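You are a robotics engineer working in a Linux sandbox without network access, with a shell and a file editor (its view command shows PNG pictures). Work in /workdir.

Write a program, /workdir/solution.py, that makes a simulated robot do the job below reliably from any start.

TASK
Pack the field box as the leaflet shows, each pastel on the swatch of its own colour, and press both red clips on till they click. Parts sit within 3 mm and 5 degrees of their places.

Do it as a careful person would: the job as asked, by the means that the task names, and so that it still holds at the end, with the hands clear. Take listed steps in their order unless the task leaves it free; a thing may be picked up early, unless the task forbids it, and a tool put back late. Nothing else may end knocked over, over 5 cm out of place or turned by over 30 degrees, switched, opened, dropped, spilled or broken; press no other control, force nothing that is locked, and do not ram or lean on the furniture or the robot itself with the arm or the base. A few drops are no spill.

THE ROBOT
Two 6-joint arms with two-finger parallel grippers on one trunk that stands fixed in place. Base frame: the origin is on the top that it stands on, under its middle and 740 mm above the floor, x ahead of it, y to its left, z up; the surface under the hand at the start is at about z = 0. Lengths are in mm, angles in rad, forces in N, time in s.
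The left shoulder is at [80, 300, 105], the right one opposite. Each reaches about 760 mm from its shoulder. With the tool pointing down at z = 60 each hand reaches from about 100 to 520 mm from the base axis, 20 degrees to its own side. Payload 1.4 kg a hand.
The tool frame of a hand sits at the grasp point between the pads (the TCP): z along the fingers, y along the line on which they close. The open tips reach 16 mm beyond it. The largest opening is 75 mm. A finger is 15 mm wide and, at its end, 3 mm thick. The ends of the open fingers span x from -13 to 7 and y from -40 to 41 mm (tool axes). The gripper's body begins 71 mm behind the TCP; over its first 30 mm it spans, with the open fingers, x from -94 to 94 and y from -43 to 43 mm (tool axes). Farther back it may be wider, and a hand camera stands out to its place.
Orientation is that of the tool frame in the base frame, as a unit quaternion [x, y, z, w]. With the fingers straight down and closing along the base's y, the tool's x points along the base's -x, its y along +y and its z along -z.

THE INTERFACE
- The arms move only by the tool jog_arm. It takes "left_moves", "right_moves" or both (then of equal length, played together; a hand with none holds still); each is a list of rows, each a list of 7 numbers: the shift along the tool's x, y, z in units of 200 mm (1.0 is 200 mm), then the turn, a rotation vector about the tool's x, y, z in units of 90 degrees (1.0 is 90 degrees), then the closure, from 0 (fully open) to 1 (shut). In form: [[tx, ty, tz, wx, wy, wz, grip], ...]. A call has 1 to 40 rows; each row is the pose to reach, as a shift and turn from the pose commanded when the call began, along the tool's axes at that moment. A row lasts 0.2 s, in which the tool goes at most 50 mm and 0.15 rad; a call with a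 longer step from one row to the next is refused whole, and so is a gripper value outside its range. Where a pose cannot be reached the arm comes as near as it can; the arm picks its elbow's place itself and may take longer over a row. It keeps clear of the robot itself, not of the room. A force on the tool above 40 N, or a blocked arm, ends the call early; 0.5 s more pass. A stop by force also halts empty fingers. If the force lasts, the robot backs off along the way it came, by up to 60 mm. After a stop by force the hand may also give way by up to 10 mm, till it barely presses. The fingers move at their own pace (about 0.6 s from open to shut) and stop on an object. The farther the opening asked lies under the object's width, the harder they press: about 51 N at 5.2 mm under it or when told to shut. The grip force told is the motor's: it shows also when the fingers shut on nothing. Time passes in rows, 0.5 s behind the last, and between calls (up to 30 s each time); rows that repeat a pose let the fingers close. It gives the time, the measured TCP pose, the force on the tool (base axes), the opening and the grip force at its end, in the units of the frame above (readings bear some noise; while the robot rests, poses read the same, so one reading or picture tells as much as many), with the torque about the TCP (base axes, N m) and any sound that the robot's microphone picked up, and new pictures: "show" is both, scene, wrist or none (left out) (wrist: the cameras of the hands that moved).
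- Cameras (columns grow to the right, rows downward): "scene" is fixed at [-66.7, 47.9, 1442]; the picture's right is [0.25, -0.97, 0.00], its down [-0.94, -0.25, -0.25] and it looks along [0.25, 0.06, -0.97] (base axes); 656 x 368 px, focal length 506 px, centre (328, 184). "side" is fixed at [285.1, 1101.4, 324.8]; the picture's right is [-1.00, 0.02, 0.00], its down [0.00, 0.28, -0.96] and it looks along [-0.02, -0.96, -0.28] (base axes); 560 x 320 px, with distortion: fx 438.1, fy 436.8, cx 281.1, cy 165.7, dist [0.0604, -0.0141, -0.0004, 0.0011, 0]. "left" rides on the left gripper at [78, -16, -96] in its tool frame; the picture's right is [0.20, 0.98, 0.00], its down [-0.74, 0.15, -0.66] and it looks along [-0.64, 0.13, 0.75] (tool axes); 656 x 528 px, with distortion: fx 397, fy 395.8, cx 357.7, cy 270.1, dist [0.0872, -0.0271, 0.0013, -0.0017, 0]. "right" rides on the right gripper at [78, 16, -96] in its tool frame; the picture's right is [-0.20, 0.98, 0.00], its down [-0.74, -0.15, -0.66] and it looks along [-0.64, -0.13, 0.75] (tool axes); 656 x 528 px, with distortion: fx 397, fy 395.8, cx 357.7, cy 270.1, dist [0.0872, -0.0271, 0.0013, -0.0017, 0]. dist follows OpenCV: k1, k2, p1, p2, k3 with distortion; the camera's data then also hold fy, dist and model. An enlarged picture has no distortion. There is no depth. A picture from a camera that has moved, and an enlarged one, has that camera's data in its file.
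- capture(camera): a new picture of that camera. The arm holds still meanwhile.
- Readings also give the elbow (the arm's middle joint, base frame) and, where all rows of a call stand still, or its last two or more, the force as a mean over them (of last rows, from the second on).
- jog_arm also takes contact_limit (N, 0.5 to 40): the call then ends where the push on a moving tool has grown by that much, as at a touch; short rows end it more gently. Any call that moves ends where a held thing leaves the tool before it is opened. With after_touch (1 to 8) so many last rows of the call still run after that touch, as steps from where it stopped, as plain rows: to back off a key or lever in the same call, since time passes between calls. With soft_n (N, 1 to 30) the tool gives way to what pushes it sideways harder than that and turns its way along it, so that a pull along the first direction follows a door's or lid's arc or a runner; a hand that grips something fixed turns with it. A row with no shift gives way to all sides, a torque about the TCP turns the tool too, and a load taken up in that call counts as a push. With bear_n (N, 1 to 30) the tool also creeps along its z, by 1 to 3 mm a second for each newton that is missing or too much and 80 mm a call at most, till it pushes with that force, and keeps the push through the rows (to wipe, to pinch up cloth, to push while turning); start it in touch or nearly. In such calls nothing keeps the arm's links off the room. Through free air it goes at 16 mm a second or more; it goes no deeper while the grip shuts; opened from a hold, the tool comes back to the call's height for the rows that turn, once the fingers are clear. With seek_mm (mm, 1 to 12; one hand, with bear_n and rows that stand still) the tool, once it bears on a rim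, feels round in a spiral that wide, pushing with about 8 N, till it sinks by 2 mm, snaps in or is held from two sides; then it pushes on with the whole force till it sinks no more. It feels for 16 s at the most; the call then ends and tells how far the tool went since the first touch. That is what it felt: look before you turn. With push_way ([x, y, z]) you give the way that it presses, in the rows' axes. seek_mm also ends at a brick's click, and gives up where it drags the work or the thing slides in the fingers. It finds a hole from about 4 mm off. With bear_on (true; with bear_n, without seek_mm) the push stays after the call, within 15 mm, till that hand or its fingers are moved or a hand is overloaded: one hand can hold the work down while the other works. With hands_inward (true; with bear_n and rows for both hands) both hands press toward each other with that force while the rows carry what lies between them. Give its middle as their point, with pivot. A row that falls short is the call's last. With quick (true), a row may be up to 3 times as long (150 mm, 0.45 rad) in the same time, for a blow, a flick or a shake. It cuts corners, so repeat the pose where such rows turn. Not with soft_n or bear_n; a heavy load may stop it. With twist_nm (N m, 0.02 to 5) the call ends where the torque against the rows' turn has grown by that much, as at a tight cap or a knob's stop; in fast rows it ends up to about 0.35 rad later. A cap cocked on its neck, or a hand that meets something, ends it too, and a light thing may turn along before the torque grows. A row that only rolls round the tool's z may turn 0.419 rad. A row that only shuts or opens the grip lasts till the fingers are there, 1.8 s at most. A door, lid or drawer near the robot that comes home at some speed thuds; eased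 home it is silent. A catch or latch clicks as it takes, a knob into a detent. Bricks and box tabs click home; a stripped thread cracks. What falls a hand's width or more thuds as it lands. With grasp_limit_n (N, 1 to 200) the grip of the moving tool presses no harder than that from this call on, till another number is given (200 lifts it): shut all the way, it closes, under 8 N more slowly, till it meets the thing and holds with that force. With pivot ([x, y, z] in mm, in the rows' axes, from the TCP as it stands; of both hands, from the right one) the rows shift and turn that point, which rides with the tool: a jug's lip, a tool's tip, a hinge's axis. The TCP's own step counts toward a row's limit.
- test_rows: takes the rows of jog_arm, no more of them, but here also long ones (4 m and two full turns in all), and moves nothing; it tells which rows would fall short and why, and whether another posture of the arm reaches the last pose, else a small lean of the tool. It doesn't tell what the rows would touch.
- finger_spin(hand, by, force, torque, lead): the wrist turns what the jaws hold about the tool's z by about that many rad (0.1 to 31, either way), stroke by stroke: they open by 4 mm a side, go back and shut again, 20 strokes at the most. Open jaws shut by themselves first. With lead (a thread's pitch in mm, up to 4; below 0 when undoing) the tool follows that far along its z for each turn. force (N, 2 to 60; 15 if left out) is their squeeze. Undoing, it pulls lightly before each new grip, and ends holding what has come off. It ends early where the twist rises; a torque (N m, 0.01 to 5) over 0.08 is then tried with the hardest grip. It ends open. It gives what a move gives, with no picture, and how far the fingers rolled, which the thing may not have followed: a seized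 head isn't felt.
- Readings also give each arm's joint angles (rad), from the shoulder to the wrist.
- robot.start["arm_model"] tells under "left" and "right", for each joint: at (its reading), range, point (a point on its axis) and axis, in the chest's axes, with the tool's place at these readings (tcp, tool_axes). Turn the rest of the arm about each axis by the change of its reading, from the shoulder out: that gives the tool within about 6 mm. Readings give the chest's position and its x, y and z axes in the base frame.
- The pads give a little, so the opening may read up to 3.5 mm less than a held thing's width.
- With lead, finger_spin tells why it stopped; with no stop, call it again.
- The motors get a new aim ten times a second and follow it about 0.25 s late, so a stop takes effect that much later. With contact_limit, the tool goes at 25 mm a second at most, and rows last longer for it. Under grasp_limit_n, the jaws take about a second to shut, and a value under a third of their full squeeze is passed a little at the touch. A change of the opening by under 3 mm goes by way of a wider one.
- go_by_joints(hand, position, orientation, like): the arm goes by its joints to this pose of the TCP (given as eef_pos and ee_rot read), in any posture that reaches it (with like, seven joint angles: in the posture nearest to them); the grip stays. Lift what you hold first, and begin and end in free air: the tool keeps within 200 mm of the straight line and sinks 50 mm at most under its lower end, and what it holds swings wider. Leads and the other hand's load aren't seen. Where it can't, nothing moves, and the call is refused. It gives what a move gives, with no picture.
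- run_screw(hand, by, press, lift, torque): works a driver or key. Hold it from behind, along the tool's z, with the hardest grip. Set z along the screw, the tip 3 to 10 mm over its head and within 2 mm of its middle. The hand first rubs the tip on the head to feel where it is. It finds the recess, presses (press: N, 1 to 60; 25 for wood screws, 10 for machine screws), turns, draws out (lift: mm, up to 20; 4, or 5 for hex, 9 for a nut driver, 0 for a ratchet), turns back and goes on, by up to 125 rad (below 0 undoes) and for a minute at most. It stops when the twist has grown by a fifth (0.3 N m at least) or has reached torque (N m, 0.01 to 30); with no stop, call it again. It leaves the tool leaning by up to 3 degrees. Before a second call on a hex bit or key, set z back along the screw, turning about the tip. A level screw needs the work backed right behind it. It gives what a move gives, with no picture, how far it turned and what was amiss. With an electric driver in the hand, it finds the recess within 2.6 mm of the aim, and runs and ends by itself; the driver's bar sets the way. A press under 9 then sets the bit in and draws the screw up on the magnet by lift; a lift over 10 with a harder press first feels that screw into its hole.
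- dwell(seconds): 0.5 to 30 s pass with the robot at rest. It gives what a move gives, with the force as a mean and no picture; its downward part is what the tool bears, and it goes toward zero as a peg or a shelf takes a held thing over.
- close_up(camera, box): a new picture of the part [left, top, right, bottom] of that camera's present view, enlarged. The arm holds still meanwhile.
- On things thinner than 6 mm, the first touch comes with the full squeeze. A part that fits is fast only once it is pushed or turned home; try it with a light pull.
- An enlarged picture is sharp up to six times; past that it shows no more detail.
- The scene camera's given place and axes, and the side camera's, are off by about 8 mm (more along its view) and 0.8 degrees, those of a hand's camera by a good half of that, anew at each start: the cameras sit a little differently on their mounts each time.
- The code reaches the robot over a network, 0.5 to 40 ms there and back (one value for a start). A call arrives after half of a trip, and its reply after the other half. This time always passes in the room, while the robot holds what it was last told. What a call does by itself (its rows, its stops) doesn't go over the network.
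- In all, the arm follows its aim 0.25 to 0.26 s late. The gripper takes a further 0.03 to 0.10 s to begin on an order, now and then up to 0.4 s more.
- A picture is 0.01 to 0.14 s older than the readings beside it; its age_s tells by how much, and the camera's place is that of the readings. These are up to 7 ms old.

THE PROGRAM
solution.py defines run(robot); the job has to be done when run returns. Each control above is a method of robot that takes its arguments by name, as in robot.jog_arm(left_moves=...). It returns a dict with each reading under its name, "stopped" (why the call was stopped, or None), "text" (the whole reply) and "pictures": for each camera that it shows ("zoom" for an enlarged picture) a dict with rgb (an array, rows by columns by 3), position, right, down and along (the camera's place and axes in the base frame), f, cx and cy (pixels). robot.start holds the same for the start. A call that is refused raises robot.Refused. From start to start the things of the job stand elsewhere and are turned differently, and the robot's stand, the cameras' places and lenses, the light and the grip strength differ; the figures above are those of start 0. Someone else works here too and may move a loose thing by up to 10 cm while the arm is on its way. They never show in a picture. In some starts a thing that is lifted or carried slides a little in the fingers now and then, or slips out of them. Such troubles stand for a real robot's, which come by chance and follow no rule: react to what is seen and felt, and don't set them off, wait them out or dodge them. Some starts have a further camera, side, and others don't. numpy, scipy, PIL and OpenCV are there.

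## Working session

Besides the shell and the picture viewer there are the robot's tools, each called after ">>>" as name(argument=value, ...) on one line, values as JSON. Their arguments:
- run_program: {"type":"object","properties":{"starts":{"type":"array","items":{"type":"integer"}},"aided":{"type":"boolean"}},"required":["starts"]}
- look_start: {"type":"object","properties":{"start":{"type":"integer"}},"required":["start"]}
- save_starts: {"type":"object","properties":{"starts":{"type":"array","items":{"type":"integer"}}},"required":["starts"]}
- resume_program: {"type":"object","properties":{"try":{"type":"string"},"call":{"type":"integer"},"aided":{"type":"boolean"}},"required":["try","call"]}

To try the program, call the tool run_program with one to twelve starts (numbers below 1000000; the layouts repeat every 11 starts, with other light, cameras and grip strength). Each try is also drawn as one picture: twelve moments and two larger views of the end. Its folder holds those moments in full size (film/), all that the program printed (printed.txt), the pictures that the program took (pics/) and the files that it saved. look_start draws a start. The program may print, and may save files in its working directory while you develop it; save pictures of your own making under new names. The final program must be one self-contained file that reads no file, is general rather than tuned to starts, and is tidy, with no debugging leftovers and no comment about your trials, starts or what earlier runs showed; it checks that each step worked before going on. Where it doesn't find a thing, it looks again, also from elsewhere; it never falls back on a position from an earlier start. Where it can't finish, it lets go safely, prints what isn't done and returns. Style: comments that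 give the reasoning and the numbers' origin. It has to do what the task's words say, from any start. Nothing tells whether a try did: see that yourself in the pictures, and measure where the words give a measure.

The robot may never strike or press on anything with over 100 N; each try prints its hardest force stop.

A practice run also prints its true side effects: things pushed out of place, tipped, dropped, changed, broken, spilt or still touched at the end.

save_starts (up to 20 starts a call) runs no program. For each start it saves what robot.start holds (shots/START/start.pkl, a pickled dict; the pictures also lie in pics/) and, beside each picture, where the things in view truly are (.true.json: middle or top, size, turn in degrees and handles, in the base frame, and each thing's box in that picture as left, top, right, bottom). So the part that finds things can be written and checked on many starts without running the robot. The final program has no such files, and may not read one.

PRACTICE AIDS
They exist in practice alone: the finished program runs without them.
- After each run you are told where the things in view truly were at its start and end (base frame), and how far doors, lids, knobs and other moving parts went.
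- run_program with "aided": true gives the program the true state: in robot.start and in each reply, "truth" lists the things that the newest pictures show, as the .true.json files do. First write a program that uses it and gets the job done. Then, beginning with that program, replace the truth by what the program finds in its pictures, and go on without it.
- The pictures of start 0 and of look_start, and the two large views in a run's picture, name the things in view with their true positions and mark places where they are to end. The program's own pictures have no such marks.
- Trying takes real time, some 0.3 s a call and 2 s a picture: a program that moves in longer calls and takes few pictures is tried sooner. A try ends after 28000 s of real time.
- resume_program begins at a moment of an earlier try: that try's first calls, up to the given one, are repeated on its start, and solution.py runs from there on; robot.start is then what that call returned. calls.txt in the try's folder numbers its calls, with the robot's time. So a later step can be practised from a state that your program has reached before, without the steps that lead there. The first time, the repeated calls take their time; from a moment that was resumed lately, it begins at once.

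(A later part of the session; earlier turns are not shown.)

>>> run_program(starts=[119,129,130,131,132,133,178,135,136,137,138,139])

```text
start 119: the program ran to its end; ended at 1117 s after 410 calls; force stops 0; side effects: none; picture: runs/045_start119/film.png
truly, at the start (base frame, mm): field box middle [297.0, 200.0, 28.0], turned -90.0 degrees; chunky pastel middle [393.0, -10.0, 17.0], turned 156.0 degrees; chunky pastel middle [485.0, 157.0, 17.0], turned -164.0 degrees; chunky pastel middle [145.0, 190.0, 9.0], turned -58.0 degrees; chunky pastel middle [126.0, -85.0, 9.0], turned 172.0 degrees; chunky pastel middle [521.0, -156.0, 14.0], turned 166.0 degrees; chunky pastel middle [450.0, -38.0, 17.0], turned 92.0 degrees; chunky pastel middle [307.0, -35.0, 17.0], turned 9.0 degrees; chunky pastel middle [563.0, -89.0, 9.0], turned -37.0 degrees; chunky pastel middle [105.0, 73.0, 9.0], turned 75.0 degrees; chunky pastel middle [450.0, -198.0, 17.0], turned -113.0 degrees; chunky pastel middle [479.0, 59.0, 17.0], turned -58.0 degrees; chunky pastel middle [166.0, -28.0, 9.0], turned 144.0 degrees; foam-lined cover middle [189.0, 494.0, 21.0], turned -56.0 degrees; foam-lined cover middle [355.0, 450.0, 22.0], turned 0.0 degrees; foam-lined cover middle [463.0, 450.0, 22.0], turned 0.0 degrees
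truly, at the end (base frame, mm): field box middle [297.0, 200.0, 28.0], turned -90.0 degrees; chunky pastel middle [347.0, 293.0, 29.0], turned -90.0 degrees; chunky pastel middle [313.0, 293.0, 29.0], turned 89.0 degrees; chunky pastel middle [281.0, 293.0, 29.0], turned -91.0 degrees; chunky pastel middle [247.0, 291.0, 29.0], turned 89.0 degrees; chunky pastel middle [347.0, 200.0, 29.0], turned -91.0 degrees; chunky pastel middle [280.0, 201.0, 29.0], turned 90.0 degrees; chunky pastel middle [248.0, 200.0, 29.0], turned -91.0 degrees; chunky pastel middle [347.0, 107.0, 29.0], turned 89.0 degrees; chunky pastel middle [314.0, 108.0, 29.0], turned -90.0 degrees; chunky pastel middle [280.0, 107.0, 29.0], turned -91.0 degrees; chunky pastel middle [247.0, 107.0, 29.0], turned 89.0 degrees; foam-lined cover middle [296.0, 293.0, 51.0], turned 90.0 degrees; foam-lined cover middle [297.0, 108.0, 51.0], turned -91.0 degrees; foam-lined cover middle [297.0, 200.0, 51.0], turned 90.0 degrees; divider middle [297.0, 246.0, 32.0], turned 90.0 degrees
Setback: the white pastel is not where it was
All is packed, and both clips have clicked.

start 129: the program ran to its end; ended at 1322 s after 487 calls; force stops 0; side effects: none; picture: runs/045_start129/film.png
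truly, at the start (base frame, mm): field box middle [297.0, 200.0, 28.0], turned -90.0 degrees; chunky pastel middle [413.0, -194.0, 17.0], turned 87.0 degrees; chunky pastel middle [595.0, -106.0, 9.0], turned -109.0 degrees; chunky pastel middle [219.0, -25.0, 17.0], turned -166.0 degrees; chunky pastel middle [471.0, -92.0, 17.0], turned 148.0 degrees; chunky pastel middle [166.0, -121.0, 9.0], turned 15.0 degrees; chunky pastel middle [366.0, -3.0, 17.0], turned -58.0 degrees; chunky pastel middle [459.0, -6.0, 17.0], turned -7.0 degrees; chunky pastel middle [35.0, -149.0, 9.0], turned 170.0 degrees; chunky pastel middle [464.0, -148.0, 17.0], turned -22.0 degrees; chunky pastel middle [302.0, -93.0, 17.0], turned -5.0 degrees; chunky pastel middle [140.0, 216.0, 9.0], turned -38.0 degrees; chunky pastel middle [74.0, 75.0, 9.0], turned 168.0 degrees; foam-lined cover middle [228.0, 585.0, 22.0], turned 159.0 degrees; foam-lined cover middle [355.0, 450.0, 22.0], turned 0.0 degrees; foam-lined cover middle [463.0, 450.0, 22.0], turned 0.0 degrees
truly, at the end (base frame, mm): field box middle [297.0, 200.0, 28.0], turned -90.0 degrees; chunky pastel middle [346.0, 292.0, 29.0], turned 88.0 degrees; chunky pastel middle [313.0, 291.0, 28.0], turned -91.0 degrees; chunky pastel middle [281.0, 292.0, 28.0], turned -90.0 degrees; chunky pastel middle [347.0, 199.0, 29.0], turned 89.0 degrees; chunky pastel middle [314.0, 199.0, 29.0], turned -91.0 degrees; chunky pastel middle [282.0, 199.0, 29.0], turned -90.0 degrees; chunky pastel middle [248.0, 199.0, 29.0], turned -91.0 degrees; chunky pastel middle [347.0, 107.0, 29.0], turned -91.0 degrees; chunky pastel middle [312.0, 107.0, 29.0], turned -90.0 degrees; chunky pastel middle [281.0, 108.0, 29.0], turned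 -90.0 degrees; foam-lined cover middle [297.0, 107.0, 51.0], turned 90.0 degrees; foam-lined cover middle [298.0, 292.0, 51.0], turned 90.0 degrees; foam-lined cover middle [297.0, 199.0, 51.0], turned 90.0 degrees; divider middle [297.0, 246.0, 32.0], turned -90.0 degrees; divider middle [296.0, 154.0, 32.0], turned 90.0 degrees
Setback: the left arm was stopped: stopped in row 8 (left hand): the held thing left the tool; the commanded pose is now the measured one
Setback: the right arm was stopped: stopped in row 10 (right hand): the held thing left the tool; the commanded pose is now the measured one
Setback: the orange pastel does not sit right
All is packed, and both clips have clicked.

start 130: the program ran to its end; ended at 1065 s after 393 calls; force stops 0; side effects: none; picture: runs/045_start130/film.png
truly, at the start (base frame, mm): field box middle [297.0, 200.0, 28.0], turned -90.0 degrees; chunky pastel middle [393.0, -10.0, 17.0], turned 156.0 degrees; chunky pastel middle [485.0, 157.0, 17.0], turned -164.0 degrees; chunky pastel middle [145.0, 190.0, 9.0], turned -58.0 degrees; chunky pastel middle [126.0, -85.0, 9.0], turned 172.0 degrees; chunky pastel middle [521.0, -156.0, 14.0], turned 166.0 degrees; chunky pastel middle [450.0, -38.0, 17.0], turned 92.0 degrees; chunky pastel middle [307.0, -35.0, 17.0], turned 9.0 degrees; chunky pastel middle [563.0, -89.0, 9.0], turned -37.0 degrees; chunky pastel middle [105.0, 73.0, 9.0], turned 75.0 degrees; chunky pastel middle [450.0, -198.0, 17.0], turned -113.0 degrees; chunky pastel middle [479.0, 59.0, 17.0], turned -58.0 degrees; chunky pastel middle [166.0, -28.0, 9.0], turned 144.0 degrees; foam-lined cover middle [189.0, 494.0, 21.0], turned -56.0 degrees; foam-lined cover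 middle [355.0, 450.0, 22.0], turned 0.0 degrees; foam-lined cover middle [463.0, 450.0, 22.0], turned 0.0 degrees
truly, at the end (base frame, mm): field box middle [297.0, 200.0, 28.0], turned -90.0 degrees; chunky pastel middle [347.0, 291.0, 29.0], turned 89.0 degrees; chunky pastel middle [314.0, 291.0, 29.0], turned -90.0 degrees; chunky pastel middle [280.0, 292.0, 29.0], turned -90.0 degrees; chunky pastel middle [248.0, 292.0, 29.0], turned 89.0 degrees; chunky pastel middle [347.0, 199.0, 29.0], turned 89.0 degrees; chunky pastel middle [314.0, 199.0, 29.0], turned 89.0 degrees; chunky pastel middle [282.0, 199.0, 29.0], turned -90.0 degrees; chunky pastel middle [247.0, 199.0, 29.0], turned -90.0 degrees; chunky pastel middle [259.0, 127.0, 50.0], turned 116.0 degrees; chunky pastel middle [315.0, 107.0, 29.0], turned -90.0 degrees; chunky pastel middle [281.0, 107.0, 29.0], turned -90.0 degrees; chunky pastel middle [247.0, 109.0, 29.0], turned 90.0 degrees; foam-lined cover middle [189.0, 494.0, 21.0], turned -56.0 degrees; foam-lined cover middle [355.0, 450.0, 22.0], turned 0.0 degrees; foam-lined cover middle [463.0, 450.0, 22.0], turned 0.0 degrees
Setback: the divider 2 is not where it was
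Setback: the left arm was stopped: stopped in row 12 (left hand): the held thing left the tool; the commanded pose is now the measured one
Setback: the white pastel is not where it was
Setback: the white pastel is not where it was
Setback: no arm gets at the white pastel
Setback: the white pastel is not where it was
Setback: the left arm was stopped: stopped in row 9 (left hand): the held thing left the tool; the commanded pose is now the measured one
Setback: no arm gets at the white pastel
Setback: no arm gets at the white pastel
Not packed: white pastel, cover 1, cover 2, cover 3, clip 1, clip 2

start 131: the program ran to its end; ended at 1147 s after 429 calls; force stops 0; side effects: none; picture: runs/045_start131/film.png
truly, at the start (base frame, mm): field box middle [297.0, 200.0, 28.0], turned -90.0 degrees; chunky pastel middle [494.0, 220.0, 17.0], turned -172.0 degrees; chunky pastel middle [454.0, -55.0, 17.0], turned -43.0 degrees; chunky pastel middle [485.0, 151.0, 17.0], turned -133.0 degrees; chunky pastel middle [477.0, 57.0, 17.0], turned -131.0 degrees; chunky pastel middle [227.0, -7.0, 17.0], turned 85.0 degrees; chunky pastel middle [381.0, -88.0, 17.0], turned 41.0 degrees; chunky pastel middle [467.0, -168.0, 17.0], turned -170.0 degrees; chunky pastel middle [108.0, 2.0, 9.0], turned 85.0 degrees; chunky pastel middle [136.0, 102.0, 9.0], turned 64.0 degrees; chunky pastel middle [346.0, -29.0, 17.0], turned 13.0 degrees; chunky pastel middle [138.0, -64.0, 9.0], turned 23.0 degrees; chunky pastel middle [177.0, -126.0, 13.0], turned -139.0 degrees; foam-lined cover middle [172.0, 488.0, 20.0], turned 90.0 degrees; foam-lined cover middle [355.0, 450.0, 22.0], turned 0.0 degrees; foam-lined cover middle [463.0, 450.0, 22.0],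 turned 0.0 degrees
truly, at the end (base frame, mm): field box middle [297.0, 200.0, 28.0], turned -90.0 degrees; chunky pastel middle [346.0, 292.0, 29.0], turned -91.0 degrees; chunky pastel middle [313.0, 291.0, 29.0], turned -90.0 degrees; chunky pastel middle [281.0, 291.0, 29.0], turned -91.0 degrees; chunky pastel middle [248.0, 291.0, 29.0], turned 89.0 degrees; chunky pastel middle [347.0, 199.0, 29.0], turned 89.0 degrees; chunky pastel middle [313.0, 199.0, 29.0], turned 88.0 degrees; chunky pastel middle [280.0, 199.0, 29.0], turned -90.0 degrees; chunky pastel middle [247.0, 199.0, 29.0], turned 90.0 degrees; chunky pastel middle [347.0, 107.0, 29.0], turned 89.0 degrees; chunky pastel middle [314.0, 108.0, 29.0], turned -90.0 degrees; chunky pastel middle [280.0, 107.0, 29.0], turned 90.0 degrees; chunky pastel middle [247.0, 108.0, 29.0], turned 90.0 degrees; foam-lined cover middle [298.0, 200.0, 51.0], turned 90.0 degrees; foam-lined cover middle [297.0, 108.0, 51.0], turned -90.0 degrees; foam-lined cover middle [297.0, 292.0, 51.0], turned 90.0 degrees
All is packed, and both clips have clicked.

start 132: the program ran to its end; ended at 1253 s after 444 calls; force stops 0; side effects: none; picture: runs/045_start132/film.png
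truly, at the start (base frame, mm): field box middle [297.0, 200.0, 28.0], turned -90.0 degrees; chunky pastel middle [101.0, 142.0, 9.0], turned -115.0 degrees; chunky pastel middle [529.0, -118.0, 13.0], turned -141.0 degrees; chunky pastel middle [68.0, -122.0, 9.0], turned -10.0 degrees; chunky pastel middle [438.0, -190.0, 17.0], turned 169.0 degrees; chunky pastel middle [343.0, 14.0, 17.0], turned 66.0 degrees; chunky pastel middle [348.0, -70.0, 17.0], turned 179.0 degrees; chunky pastel middle [462.0, -120.0, 17.0], turned -45.0 degrees; chunky pastel middle [260.0, -95.0, 17.0], turned 122.0 degrees; chunky pastel middle [454.0, -13.0, 17.0], turned -41.0 degrees; chunky pastel middle [133.0, 61.0, 9.0], turned 129.0 degrees; chunky pastel middle [491.0, 101.0, 17.0], turned -64.0 degrees; chunky pastel middle [153.0, -61.0, 9.0], turned -86.0 degrees; foam-lined cover middle [183.0, 495.0, 21.0], turned -44.0 degrees; foam-lined cover middle [355.0, 450.0, 22.0], turned 0.0 degrees; foam-lined cover middle [463.0, 450.0, 22.0], turned 0.0 degrees
truly, at the end (base frame, mm): field box middle [324.0, 213.0, 28.0], turned -90.0 degrees; chunky pastel middle [373.0, 305.0, 29.0], turned -90.0 degrees; chunky pastel middle [340.0, 304.0, 29.0], turned -90.0 degrees; chunky pastel middle [307.0, 303.0, 29.0], turned -90.0 degrees; chunky pastel middle [341.0, 212.0, 29.0], turned 90.0 degrees; chunky pastel middle [308.0, 212.0, 29.0], turned -91.0 degrees; chunky pastel middle [275.0, 212.0, 29.0], turned 90.0 degrees; chunky pastel middle [374.0, 120.0, 29.0], turned -89.0 degrees; chunky pastel middle [341.0, 120.0, 29.0], turned 90.0 degrees; chunky pastel middle [307.0, 120.0, 29.0], turned -90.0 degrees; chunky pastel middle [274.0, 119.0, 29.0], turned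 -90.0 degrees; foam-lined cover middle [323.0, 213.0, 51.0], turned 90.0 degrees; foam-lined cover middle [323.0, 305.0, 51.0], turned 90.0 degrees; foam-lined cover middle [325.0, 120.0, 51.0], turned -90.0 degrees; divider middle [323.0, 258.0, 32.0], turned 90.0 degrees; divider middle [323.0, 167.0, 32.0], turned 90.0 degrees
Setback: the box was moved meanwhile
All is packed, and both clips have clicked.

start 133: the program ran to its end; ended at 1046 s after 379 calls; force stops 0; side effects: none; picture: runs/045_start133/film.png
truly, at the start (base frame, mm): field box middle [297.0, 200.0, 28.0], turned -90.0 degrees; chunky pastel middle [116.0, 53.0, 9.0], turned 161.0 degrees; chunky pastel middle [655.0, -69.0, 9.0], turned -120.0 degrees; chunky pastel middle [313.0, -8.0, 17.0], turned -93.0 degrees; chunky pastel middle [494.0, 24.0, 17.0], turned 133.0 degrees; chunky pastel middle [475.0, 120.0, 17.0], turned 69.0 degrees; chunky pastel middle [369.0, 22.0, 17.0], turned -6.0 degrees; chunky pastel middle [168.0, -40.0, 9.0], turned -97.0 degrees; chunky pastel middle [177.0, 167.0, 9.0], turned 105.0 degrees; chunky pastel middle [266.0, -1.0, 17.0], turned 64.0 degrees; chunky pastel middle [239.0, -77.0, 17.0], turned -81.0 degrees; chunky pastel middle [576.0, -61.0, 9.0], turned -17.0 degrees; chunky pastel middle [194.0, -145.0, 16.0], turned -146.0 degrees; foam-lined cover middle [177.0, 455.0, 20.0], turned -131.0 degrees; foam-lined cover middle [355.0, 450.0, 22.0], turned 0.0 degrees; foam-lined cover middle [463.0, 450.0, 22.0], turned 0.0 degrees
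truly, at the end (base frame, mm): field box middle [297.0, 200.0, 28.0], turned -90.0 degrees; chunky pastel middle [347.0, 291.0, 29.0], turned 90.0 degrees; chunky pastel middle [314.0, 291.0, 29.0], turned -90.0 degrees; chunky pastel middle [279.0, 291.0, 29.0], turned -90.0 degrees; chunky pastel middle [248.0, 291.0, 29.0], turned 90.0 degrees; chunky pastel middle [347.0, 199.0, 29.0], turned 89.0 degrees; chunky pastel middle [313.0, 199.0, 29.0], turned -90.0 degrees; chunky pastel middle [280.0, 199.0, 29.0], turned -91.0 degrees; chunky pastel middle [247.0, 200.0, 29.0], turned 89.0 degrees; chunky pastel middle [347.0, 108.0, 29.0], turned 90.0 degrees; chunky pastel middle [313.0, 107.0, 29.0], turned -91.0 degrees; chunky pastel middle [279.0, 109.0, 29.0], turned 89.0 degrees; chunky pastel middle [248.0, 109.0, 29.0], turned 89.0 degrees; foam-lined cover middle [297.0, 201.0, 51.0], turned -90.0 degrees; foam-lined cover middle [297.0, 292.0, 51.0], turned 89.0 degrees; foam-lined cover middle [296.0, 108.0, 51.0], turned -90.0 degrees
All is packed, and both clips have clicked.

start 178: the program ran to its end; ended at 1301 s after 448 calls; force stops 0; side effects: none; picture: runs/045_start178/film.png
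truly, at the start (base frame, mm): field box middle [239.0, 104.0, 33.0], turned 176.0 degrees; chunky pastel middle [400.0, 111.0, 17.0], turned -94.0 degrees; chunky pastel middle [457.0, -8.0, 17.0], turned -90.0 degrees; chunky pastel middle [553.0, -50.0, 9.0], turned -180.0 degrees; chunky pastel middle [179.0, -132.0, 9.0], turned 79.0 degrees; chunky pastel middle [491.0, 199.0, 17.0], turned -57.0 degrees; chunky pastel middle [330.0, -9.0, 17.0], turned 80.0 degrees; chunky pastel middle [500.0, 36.0, 17.0], turned 105.0 degrees; chunky pastel middle [488.0, -176.0, 17.0], turned 143.0 degrees; chunky pastel middle [256.0, -13.0, 17.0], turned 48.0 degrees; chunky pastel middle [377.0, -72.0, 17.0], turned -169.0 degrees; chunky pastel middle [288.0, -95.0, 17.0], turned -67.0 degrees; chunky pastel middle [473.0, -102.0, 17.0], turned -150.0 degrees; foam-lined cover middle [332.0, 281.0, 22.0], turned 90.0 degrees; foam-lined cover middle [355.0, 450.0, 22.0], turned 0.0 degrees; foam-lined cover middle [463.0, 450.0, 22.0], turned 0.0 degrees
truly, at the end (base frame, mm): field box middle [236.0, 98.0, 27.0], turned 172.0 degrees; chunky pastel middle [326.0, 69.0, 28.0], turned 172.0 degrees; chunky pastel middle [329.0, 102.0, 28.0], turned -8.0 degrees; chunky pastel middle [334.0, 134.0, 28.0], turned 171.0 degrees; chunky pastel middle [229.0, 49.0, 27.0], turned -9.0 degrees; chunky pastel middle [233.0, 82.0, 27.0], turned 171.0 degrees; chunky pastel middle [238.0, 115.0, 27.0], turned -6.0 degrees; chunky pastel middle [137.0, 62.0, 26.0], turned 172.0 degrees; chunky pastel middle [143.0, 95.0, 26.0], turned 172.0 degrees; chunky pastel middle [148.0, 128.0, 26.0], turned 172.0 degrees; chunky pastel middle [153.0, 159.0, 26.0], turned 172.0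 degrees; foam-lined cover middle [327.0, 86.0, 51.0], turned -8.0 degrees; foam-lined cover middle [144.0, 111.0, 48.0], turned -8.0 degrees; foam-lined cover middle [235.0, 98.0, 50.0], turned -8.0 degrees; divider middle [191.0, 105.0, 29.0], turned 172.0 degrees; divider middle [282.0, 91.0, 31.0], turned -8.0 degrees
All is packed, and both clips have clicked.

start 135: the program ran to its end; ended at 1105 s after 409 calls; force stops 0; side effects: none; picture: runs/045_start135/film.png
truly, at the start (base frame, mm): field box middle [297.0, 200.0, 28.0], turned -90.0 degrees; chunky pastel middle [350.0, -90.0, 17.0], turned 35.0 degrees; chunky pastel middle [177.0, 10.0, 8.0], turned 88.0 degrees; chunky pastel middle [93.0, 147.0, 9.0], turned -78.0 degrees; chunky pastel middle [435.0, -156.0, 17.0], turned -3.0 degrees; chunky pastel middle [348.0, 19.0, 17.0], turned 150.0 degrees; chunky pastel middle [442.0, -100.0, 17.0], turned -100.0 degrees; chunky pastel middle [481.0, 84.0, 17.0], turned -148.0 degrees; chunky pastel middle [319.0, -142.0, 17.0], turned 1.0 degrees; chunky pastel middle [510.0, -28.0, 17.0], turned -96.0 degrees; chunky pastel middle [148.0, 163.0, 9.0], turned 77.0 degrees; chunky pastel middle [451.0, -8.0, 17.0], turned 94.0 degrees; chunky pastel middle [183.0, -86.0, 14.0], turned -154.0 degrees; foam-lined cover middle [176.0, 476.0, 20.0], turned 13.0 degrees; foam-lined cover middle [355.0, 450.0, 22.0], turned 0.0 degrees; foam-lined cover middle [463.0, 450.0, 22.0], turned 0.0 degrees
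truly, at the end (base frame, mm): field box middle [297.0, 200.0, 28.0], turned -90.0 degrees; chunky pastel middle [347.0, 291.0, 29.0], turned 90.0 degrees; chunky pastel middle [314.0, 291.0, 28.0], turned 90.0 degrees; chunky pastel middle [280.0, 292.0, 29.0], turned -90.0 degrees; chunky pastel middle [248.0, 291.0, 29.0], turned -90.0 degrees; chunky pastel middle [313.0, 199.0, 29.0], turned -90.0 degrees; chunky pastel middle [281.0, 199.0, 29.0], turned 90.0 degrees; chunky pastel middle [248.0, 199.0, 29.0], turned -89.0 degrees; chunky pastel middle [314.0, 109.0, 29.0], turned 90.0 degrees; chunky pastel middle [280.0, 107.0, 29.0], turned 90.0 degrees; chunky pastel middle [247.0, 107.0, 29.0], turned -90.0 degrees; foam-lined cover middle [297.0, 292.0, 51.0], turned 90.0 degrees; foam-lined cover middle [297.0, 199.0, 51.0], turned 90.0 degrees; foam-lined cover middle [297.0, 108.0, 51.0], turned -90.0 degrees; divider middle [296.0, 246.0, 32.0], turned -90.0 degrees; divider middle [296.0, 154.0, 32.0], turned 90.0 degrees
Setback: the purple pastel is not where it was
All is packed, and both clips have clicked.

start 136: the program ran to its end; ended at 1218 s after 456 calls; force stops 0; side effects: none; picture: runs/045_start136/film.png
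truly, at the start (base frame, mm): field box middle [297.0, 200.0, 28.0], turned -90.0 degrees; chunky pastel middle [240.0, -107.0, 17.0], turned -164.0 degrees; chunky pastel middle [409.0, 252.0, 17.0], turned -92.0 degrees; chunky pastel middle [114.0, 131.0, 9.0], turned -18.0 degrees; chunky pastel middle [150.0, -80.0, 9.0], turned -65.0 degrees; chunky pastel middle [332.0, -85.0, 17.0], turned -157.0 degrees; chunky pastel middle [603.0, -93.0, 9.0], turned 68.0 degrees; chunky pastel middle [457.0, -1.0, 17.0], turned -25.0 degrees; chunky pastel middle [69.0, -139.0, 9.0], turned -128.0 degrees; chunky pastel middle [248.0, 24.0, 17.0], turned -159.0 degrees; chunky pastel middle [87.0, 51.0, 9.0], turned 150.0 degrees; chunky pastel middle [491.0, 257.0, 17.0], turned 154.0 degrees; chunky pastel middle [450.0, -220.0, 13.0], turned -135.0 degrees; foam-lined cover middle [247.0, 450.0, 22.0], turned 0.0 degrees; foam-lined cover middle [355.0, 450.0, 22.0], turned 0.0 degrees; foam-lined cover middle [463.0, 450.0, 22.0], turned 0.0 degrees
truly, at the end (base frame, mm): field box middle [297.0, 200.0, 28.0], turned -90.0 degrees; chunky pastel middle [347.0, 291.0, 29.0], turned 90.0 degrees; chunky pastel middle [281.0, 291.0, 29.0], turned -91.0 degrees; chunky pastel middle [247.0, 291.0, 29.0], turned -90.0 degrees; chunky pastel middle [346.0, 199.0, 29.0], turned -90.0 degrees; chunky pastel middle [280.0, 199.0, 29.0], turned -90.0 degrees; chunky pastel middle [248.0, 201.0, 29.0], turned 89.0 degrees; chunky pastel middle [347.0, 107.0, 29.0], turned -91.0 degrees; chunky pastel middle [314.0, 109.0, 29.0], turned 89.0 degrees; chunky pastel middle [280.0, 107.0, 29.0], turned 90.0 degrees; chunky pastel middle [248.0, 107.0, 29.0], turned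 -89.0 degrees; foam-lined cover middle [296.0, 200.0, 51.0], turned 90.0 degrees; foam-lined cover middle [297.0, 292.0, 51.0], turned 90.0 degrees; foam-lined cover middle [296.0, 107.0, 51.0], turned -90.0 degrees; divider middle [297.0, 246.0, 32.0], turned 90.0 degrees; divider middle [297.0, 154.0, 32.0], turned 90.0 degrees
Setback: the fingers missed the teal pastel
All is packed, and both clips have clicked.

start 137: the program ran to its end; ended at 1123 s after 428 calls; force stops 0; side effects: none; picture: runs/045_start137/film.png
truly, at the start (base frame, mm): field box middle [297.0, 200.0, 28.0], turned -90.0 degrees; chunky pastel middle [43.0, 119.0, 9.0], turned 89.0 degrees; chunky pastel middle [457.0, -8.0, 17.0], turned -90.0 degrees; chunky pastel middle [342.0, -90.0, 17.0], turned -48.0 degrees; chunky pastel middle [90.0, -114.0, 9.0], turned 127.0 degrees; chunky pastel middle [605.0, -55.0, 9.0], turned 9.0 degrees; chunky pastel middle [280.0, -31.0, 17.0], turned -51.0 degrees; chunky pastel middle [201.0, -13.0, 17.0], turned -24.0 degrees; chunky pastel middle [445.0, -178.0, 17.0], turned 52.0 degrees; chunky pastel middle [529.0, -101.0, 13.0], turned 176.0 degrees; chunky pastel middle [488.0, 72.0, 17.0], turned 76.0 degrees; chunky pastel middle [468.0, 148.0, 17.0], turned 96.0 degrees; chunky pastel middle [110.0, 154.0, 9.0], turned 129.0 degrees; foam-lined cover middle [162.0, 469.0, 20.0], turned -61.0 degrees; foam-lined cover middle [355.0, 450.0, 22.0], turned 0.0 degrees; foam-lined cover middle [463.0, 450.0, 22.0], turned 0.0 degrees
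truly, at the end (base frame, mm): field box middle [297.0, 200.0, 28.0], turned -90.0 degrees; chunky pastel middle [347.0, 292.0, 29.0], turned 90.0 degrees; chunky pastel middle [314.0, 291.0, 29.0], turned -90.0 degrees; chunky pastel middle [280.0, 292.0, 29.0], turned 89.0 degrees; chunky pastel middle [346.0, 200.0, 29.0], turned -90.0 degrees; chunky pastel middle [314.0, 199.0, 29.0], turned -91.0 degrees; chunky pastel middle [280.0, 199.0, 29.0], turned -91.0 degrees; chunky pastel middle [248.0, 200.0, 29.0], turned -91.0 degrees; chunky pastel middle [346.0, 107.0, 29.0], turned 89.0 degrees; chunky pastel middle [313.0, 108.0, 29.0], turned -89.0 degrees; chunky pastel middle [280.0, 107.0, 29.0], turned 90.0 degrees; chunky pastel middle [248.0, 109.0, 29.0], turned 90.0 degrees; foam-lined cover middle [296.0, 291.0, 51.0], turned 90.0 degrees; foam-lined cover middle [296.0, 108.0, 51.0], turned -91.0 degrees; foam-lined cover middle [297.0, 199.0, 51.0], turned -90.0 degrees; divider middle [296.0, 246.0, 32.0], turned -90.0 degrees
Setback: the left arm was stopped: stopped in row 9 (left hand): the held thing left the tool; the commanded pose is now the measured one
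All is packed, and both clips have clicked.

start 138: the program ran to its end; ended at 1215 s after 449 calls; force stops 0; side effects: none; picture: runs/045_start138/film.png
truly, at the start (base frame, mm): field box middle [297.0, 200.0, 28.0], turned -90.0 degrees; chunky pastel middle [383.0, 10.0, 17.0], turned -139.0 degrees; chunky pastel middle [494.0, -4.0, 17.0], turned -84.0 degrees; chunky pastel middle [620.0, -113.0, 9.0], turned -81.0 degrees; chunky pastel middle [452.0, -198.0, 17.0], turned -108.0 degrees; chunky pastel middle [281.0, -14.0, 17.0], turned -109.0 degrees; chunky pastel middle [375.0, -100.0, 17.0], turned 78.0 degrees; chunky pastel middle [281.0, -114.0, 17.0], turned 54.0 degrees; chunky pastel middle [157.0, 106.0, 9.0], turned -122.0 degrees; chunky pastel middle [478.0, 77.0, 17.0], turned -133.0 degrees; chunky pastel middle [126.0, 2.0, 9.0], turned 27.0 degrees; chunky pastel middle [110.0, -128.0, 9.0], turned -143.0 degrees; chunky pastel middle [221.0, -9.0, 17.0], turned 26.0 degrees; foam-lined cover middle [190.0, 473.0, 21.0], turned -78.0 degrees; foam-lined cover middle [355.0, 450.0, 22.0], turned 0.0 degrees; foam-lined cover middle [463.0, 450.0, 22.0], turned 0.0 degrees
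truly, at the end (base frame, mm): field box middle [297.0, 200.0, 28.0], turned -90.0 degrees; chunky pastel middle [313.0, 291.0, 29.0], turned -91.0 degrees; chunky pastel middle [281.0, 291.0, 28.0], turned -90.0 degrees; chunky pastel middle [248.0, 292.0, 29.0], turned -91.0 degrees; chunky pastel middle [347.0, 200.0, 29.0], turned 90.0 degrees; chunky pastel middle [314.0, 199.0, 29.0], turned 90.0 degrees; chunky pastel middle [281.0, 201.0, 29.0], turned -90.0 degrees; chunky pastel middle [248.0, 199.0, 29.0], turned -89.0 degrees; chunky pastel middle [346.0, 107.0, 29.0], turned -90.0 degrees; chunky pastel middle [314.0, 108.0, 29.0], turned -90.0 degrees; chunky pastel middle [281.0, 107.0, 29.0], turned -90.0 degrees; chunky pastel middle [248.0, 109.0, 29.0], turned 89.0 degrees; foam-lined cover middle [298.0, 292.0, 51.0], turned 90.0 degrees; foam-lined cover middle [297.0, 199.0, 51.0], turned 90.0 degrees; foam-lined cover middle [298.0, 107.0, 51.0], turned -91.0 degrees; divider middle [297.0, 246.0, 32.0], turned 90.0 degrees
Setback: the right arm was stopped: stopped in row 8 (right hand): the held thing left the tool; the commanded pose is now the measured one
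Setback: the right arm was stopped: stopped in row 8 (right hand): the held thing left the tool; the commanded pose is now the measured one
Setback: the left arm was stopped: stopped in row 8 (left hand): the held thing left the tool; the commanded pose is now the measured one
All is packed, and both clips have clicked.

start 139: the program ran to its end; ended at 1108 s after 429 calls; force stops 0; side effects: none; picture: runs/045_start139/film.png
truly, at the start (base frame, mm): field box middle [297.0, 200.0, 28.0], turned -90.0 degrees; chunky pastel middle [291.0, -2.0, 17.0], turned -23.0 degrees; chunky pastel middle [477.0, 9.0, 17.0], turned -90.0 degrees; chunky pastel middle [495.0, 98.0, 17.0], turned 145.0 degrees; chunky pastel middle [110.0, 73.0, 9.0], turned -106.0 degrees; chunky pastel middle [572.0, -89.0, 9.0], turned 114.0 degrees; chunky pastel middle [401.0, -53.0, 17.0], turned 67.0 degrees; chunky pastel middle [318.0, -74.0, 17.0], turned -35.0 degrees; chunky pastel middle [484.0, 159.0, 17.0], turned -156.0 degrees; chunky pastel middle [244.0, -135.0, 17.0], turned -46.0 degrees; chunky pastel middle [95.0, -6.0, 9.0], turned -22.0 degrees; chunky pastel middle [488.0, -161.0, 17.0], turned -92.0 degrees; chunky pastel middle [118.0, 168.0, 9.0], turned -63.0 degrees; foam-lined cover middle [168.0, 454.0, 19.0], turned 14.0 degrees; foam-lined cover middle [355.0, 450.0, 22.0], turned 0.0 degrees; foam-lined cover middle [463.0, 450.0, 22.0], turned 0.0 degrees
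truly, at the end (base frame, mm): field box middle [297.0, 200.0, 28.0], turned -90.0 degrees; chunky pastel middle [346.0, 291.0, 29.0], turned -90.0 degrees; chunky pastel middle [313.0, 291.0, 29.0], turned -91.0 degrees; chunky pastel middle [281.0, 291.0, 29.0], turned 90.0 degrees; chunky pastel middle [247.0, 291.0, 28.0], turned -90.0 degrees; chunky pastel middle [314.0, 200.0, 28.0], turned 90.0 degrees; chunky pastel middle [281.0, 199.0, 29.0], turned -90.0 degrees; chunky pastel middle [248.0, 200.0, 29.0], turned 90.0 degrees; chunky pastel middle [347.0, 107.0, 29.0], turned -91.0 degrees; chunky pastel middle [314.0, 109.0, 29.0], turned -90.0 degrees; chunky pastel middle [279.0, 108.0, 29.0], turned 90.0 degrees; chunky pastel middle [247.0, 107.0, 29.0], turned -90.0 degrees; foam-lined cover middle [296.0, 199.0, 51.0], turned 90.0 degrees; foam-lined cover middle [296.0, 291.0, 51.0], turned 90.0 degrees; foam-lined cover middle [297.0, 108.0, 51.0], turned -90.0 degrees; divider middle [296.0, 246.0, 32.0], turned 90.0 degrees
Setback: the left arm was stopped: stopped in row 9 (left hand): the held thing left the tool; the commanded pose is now the measured one
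Setback: the left arm was stopped: stopped in row 12 (left hand): the held thing left the tool; the commanded pose is now the measured one
All is packed, and both clips have clicked.
```

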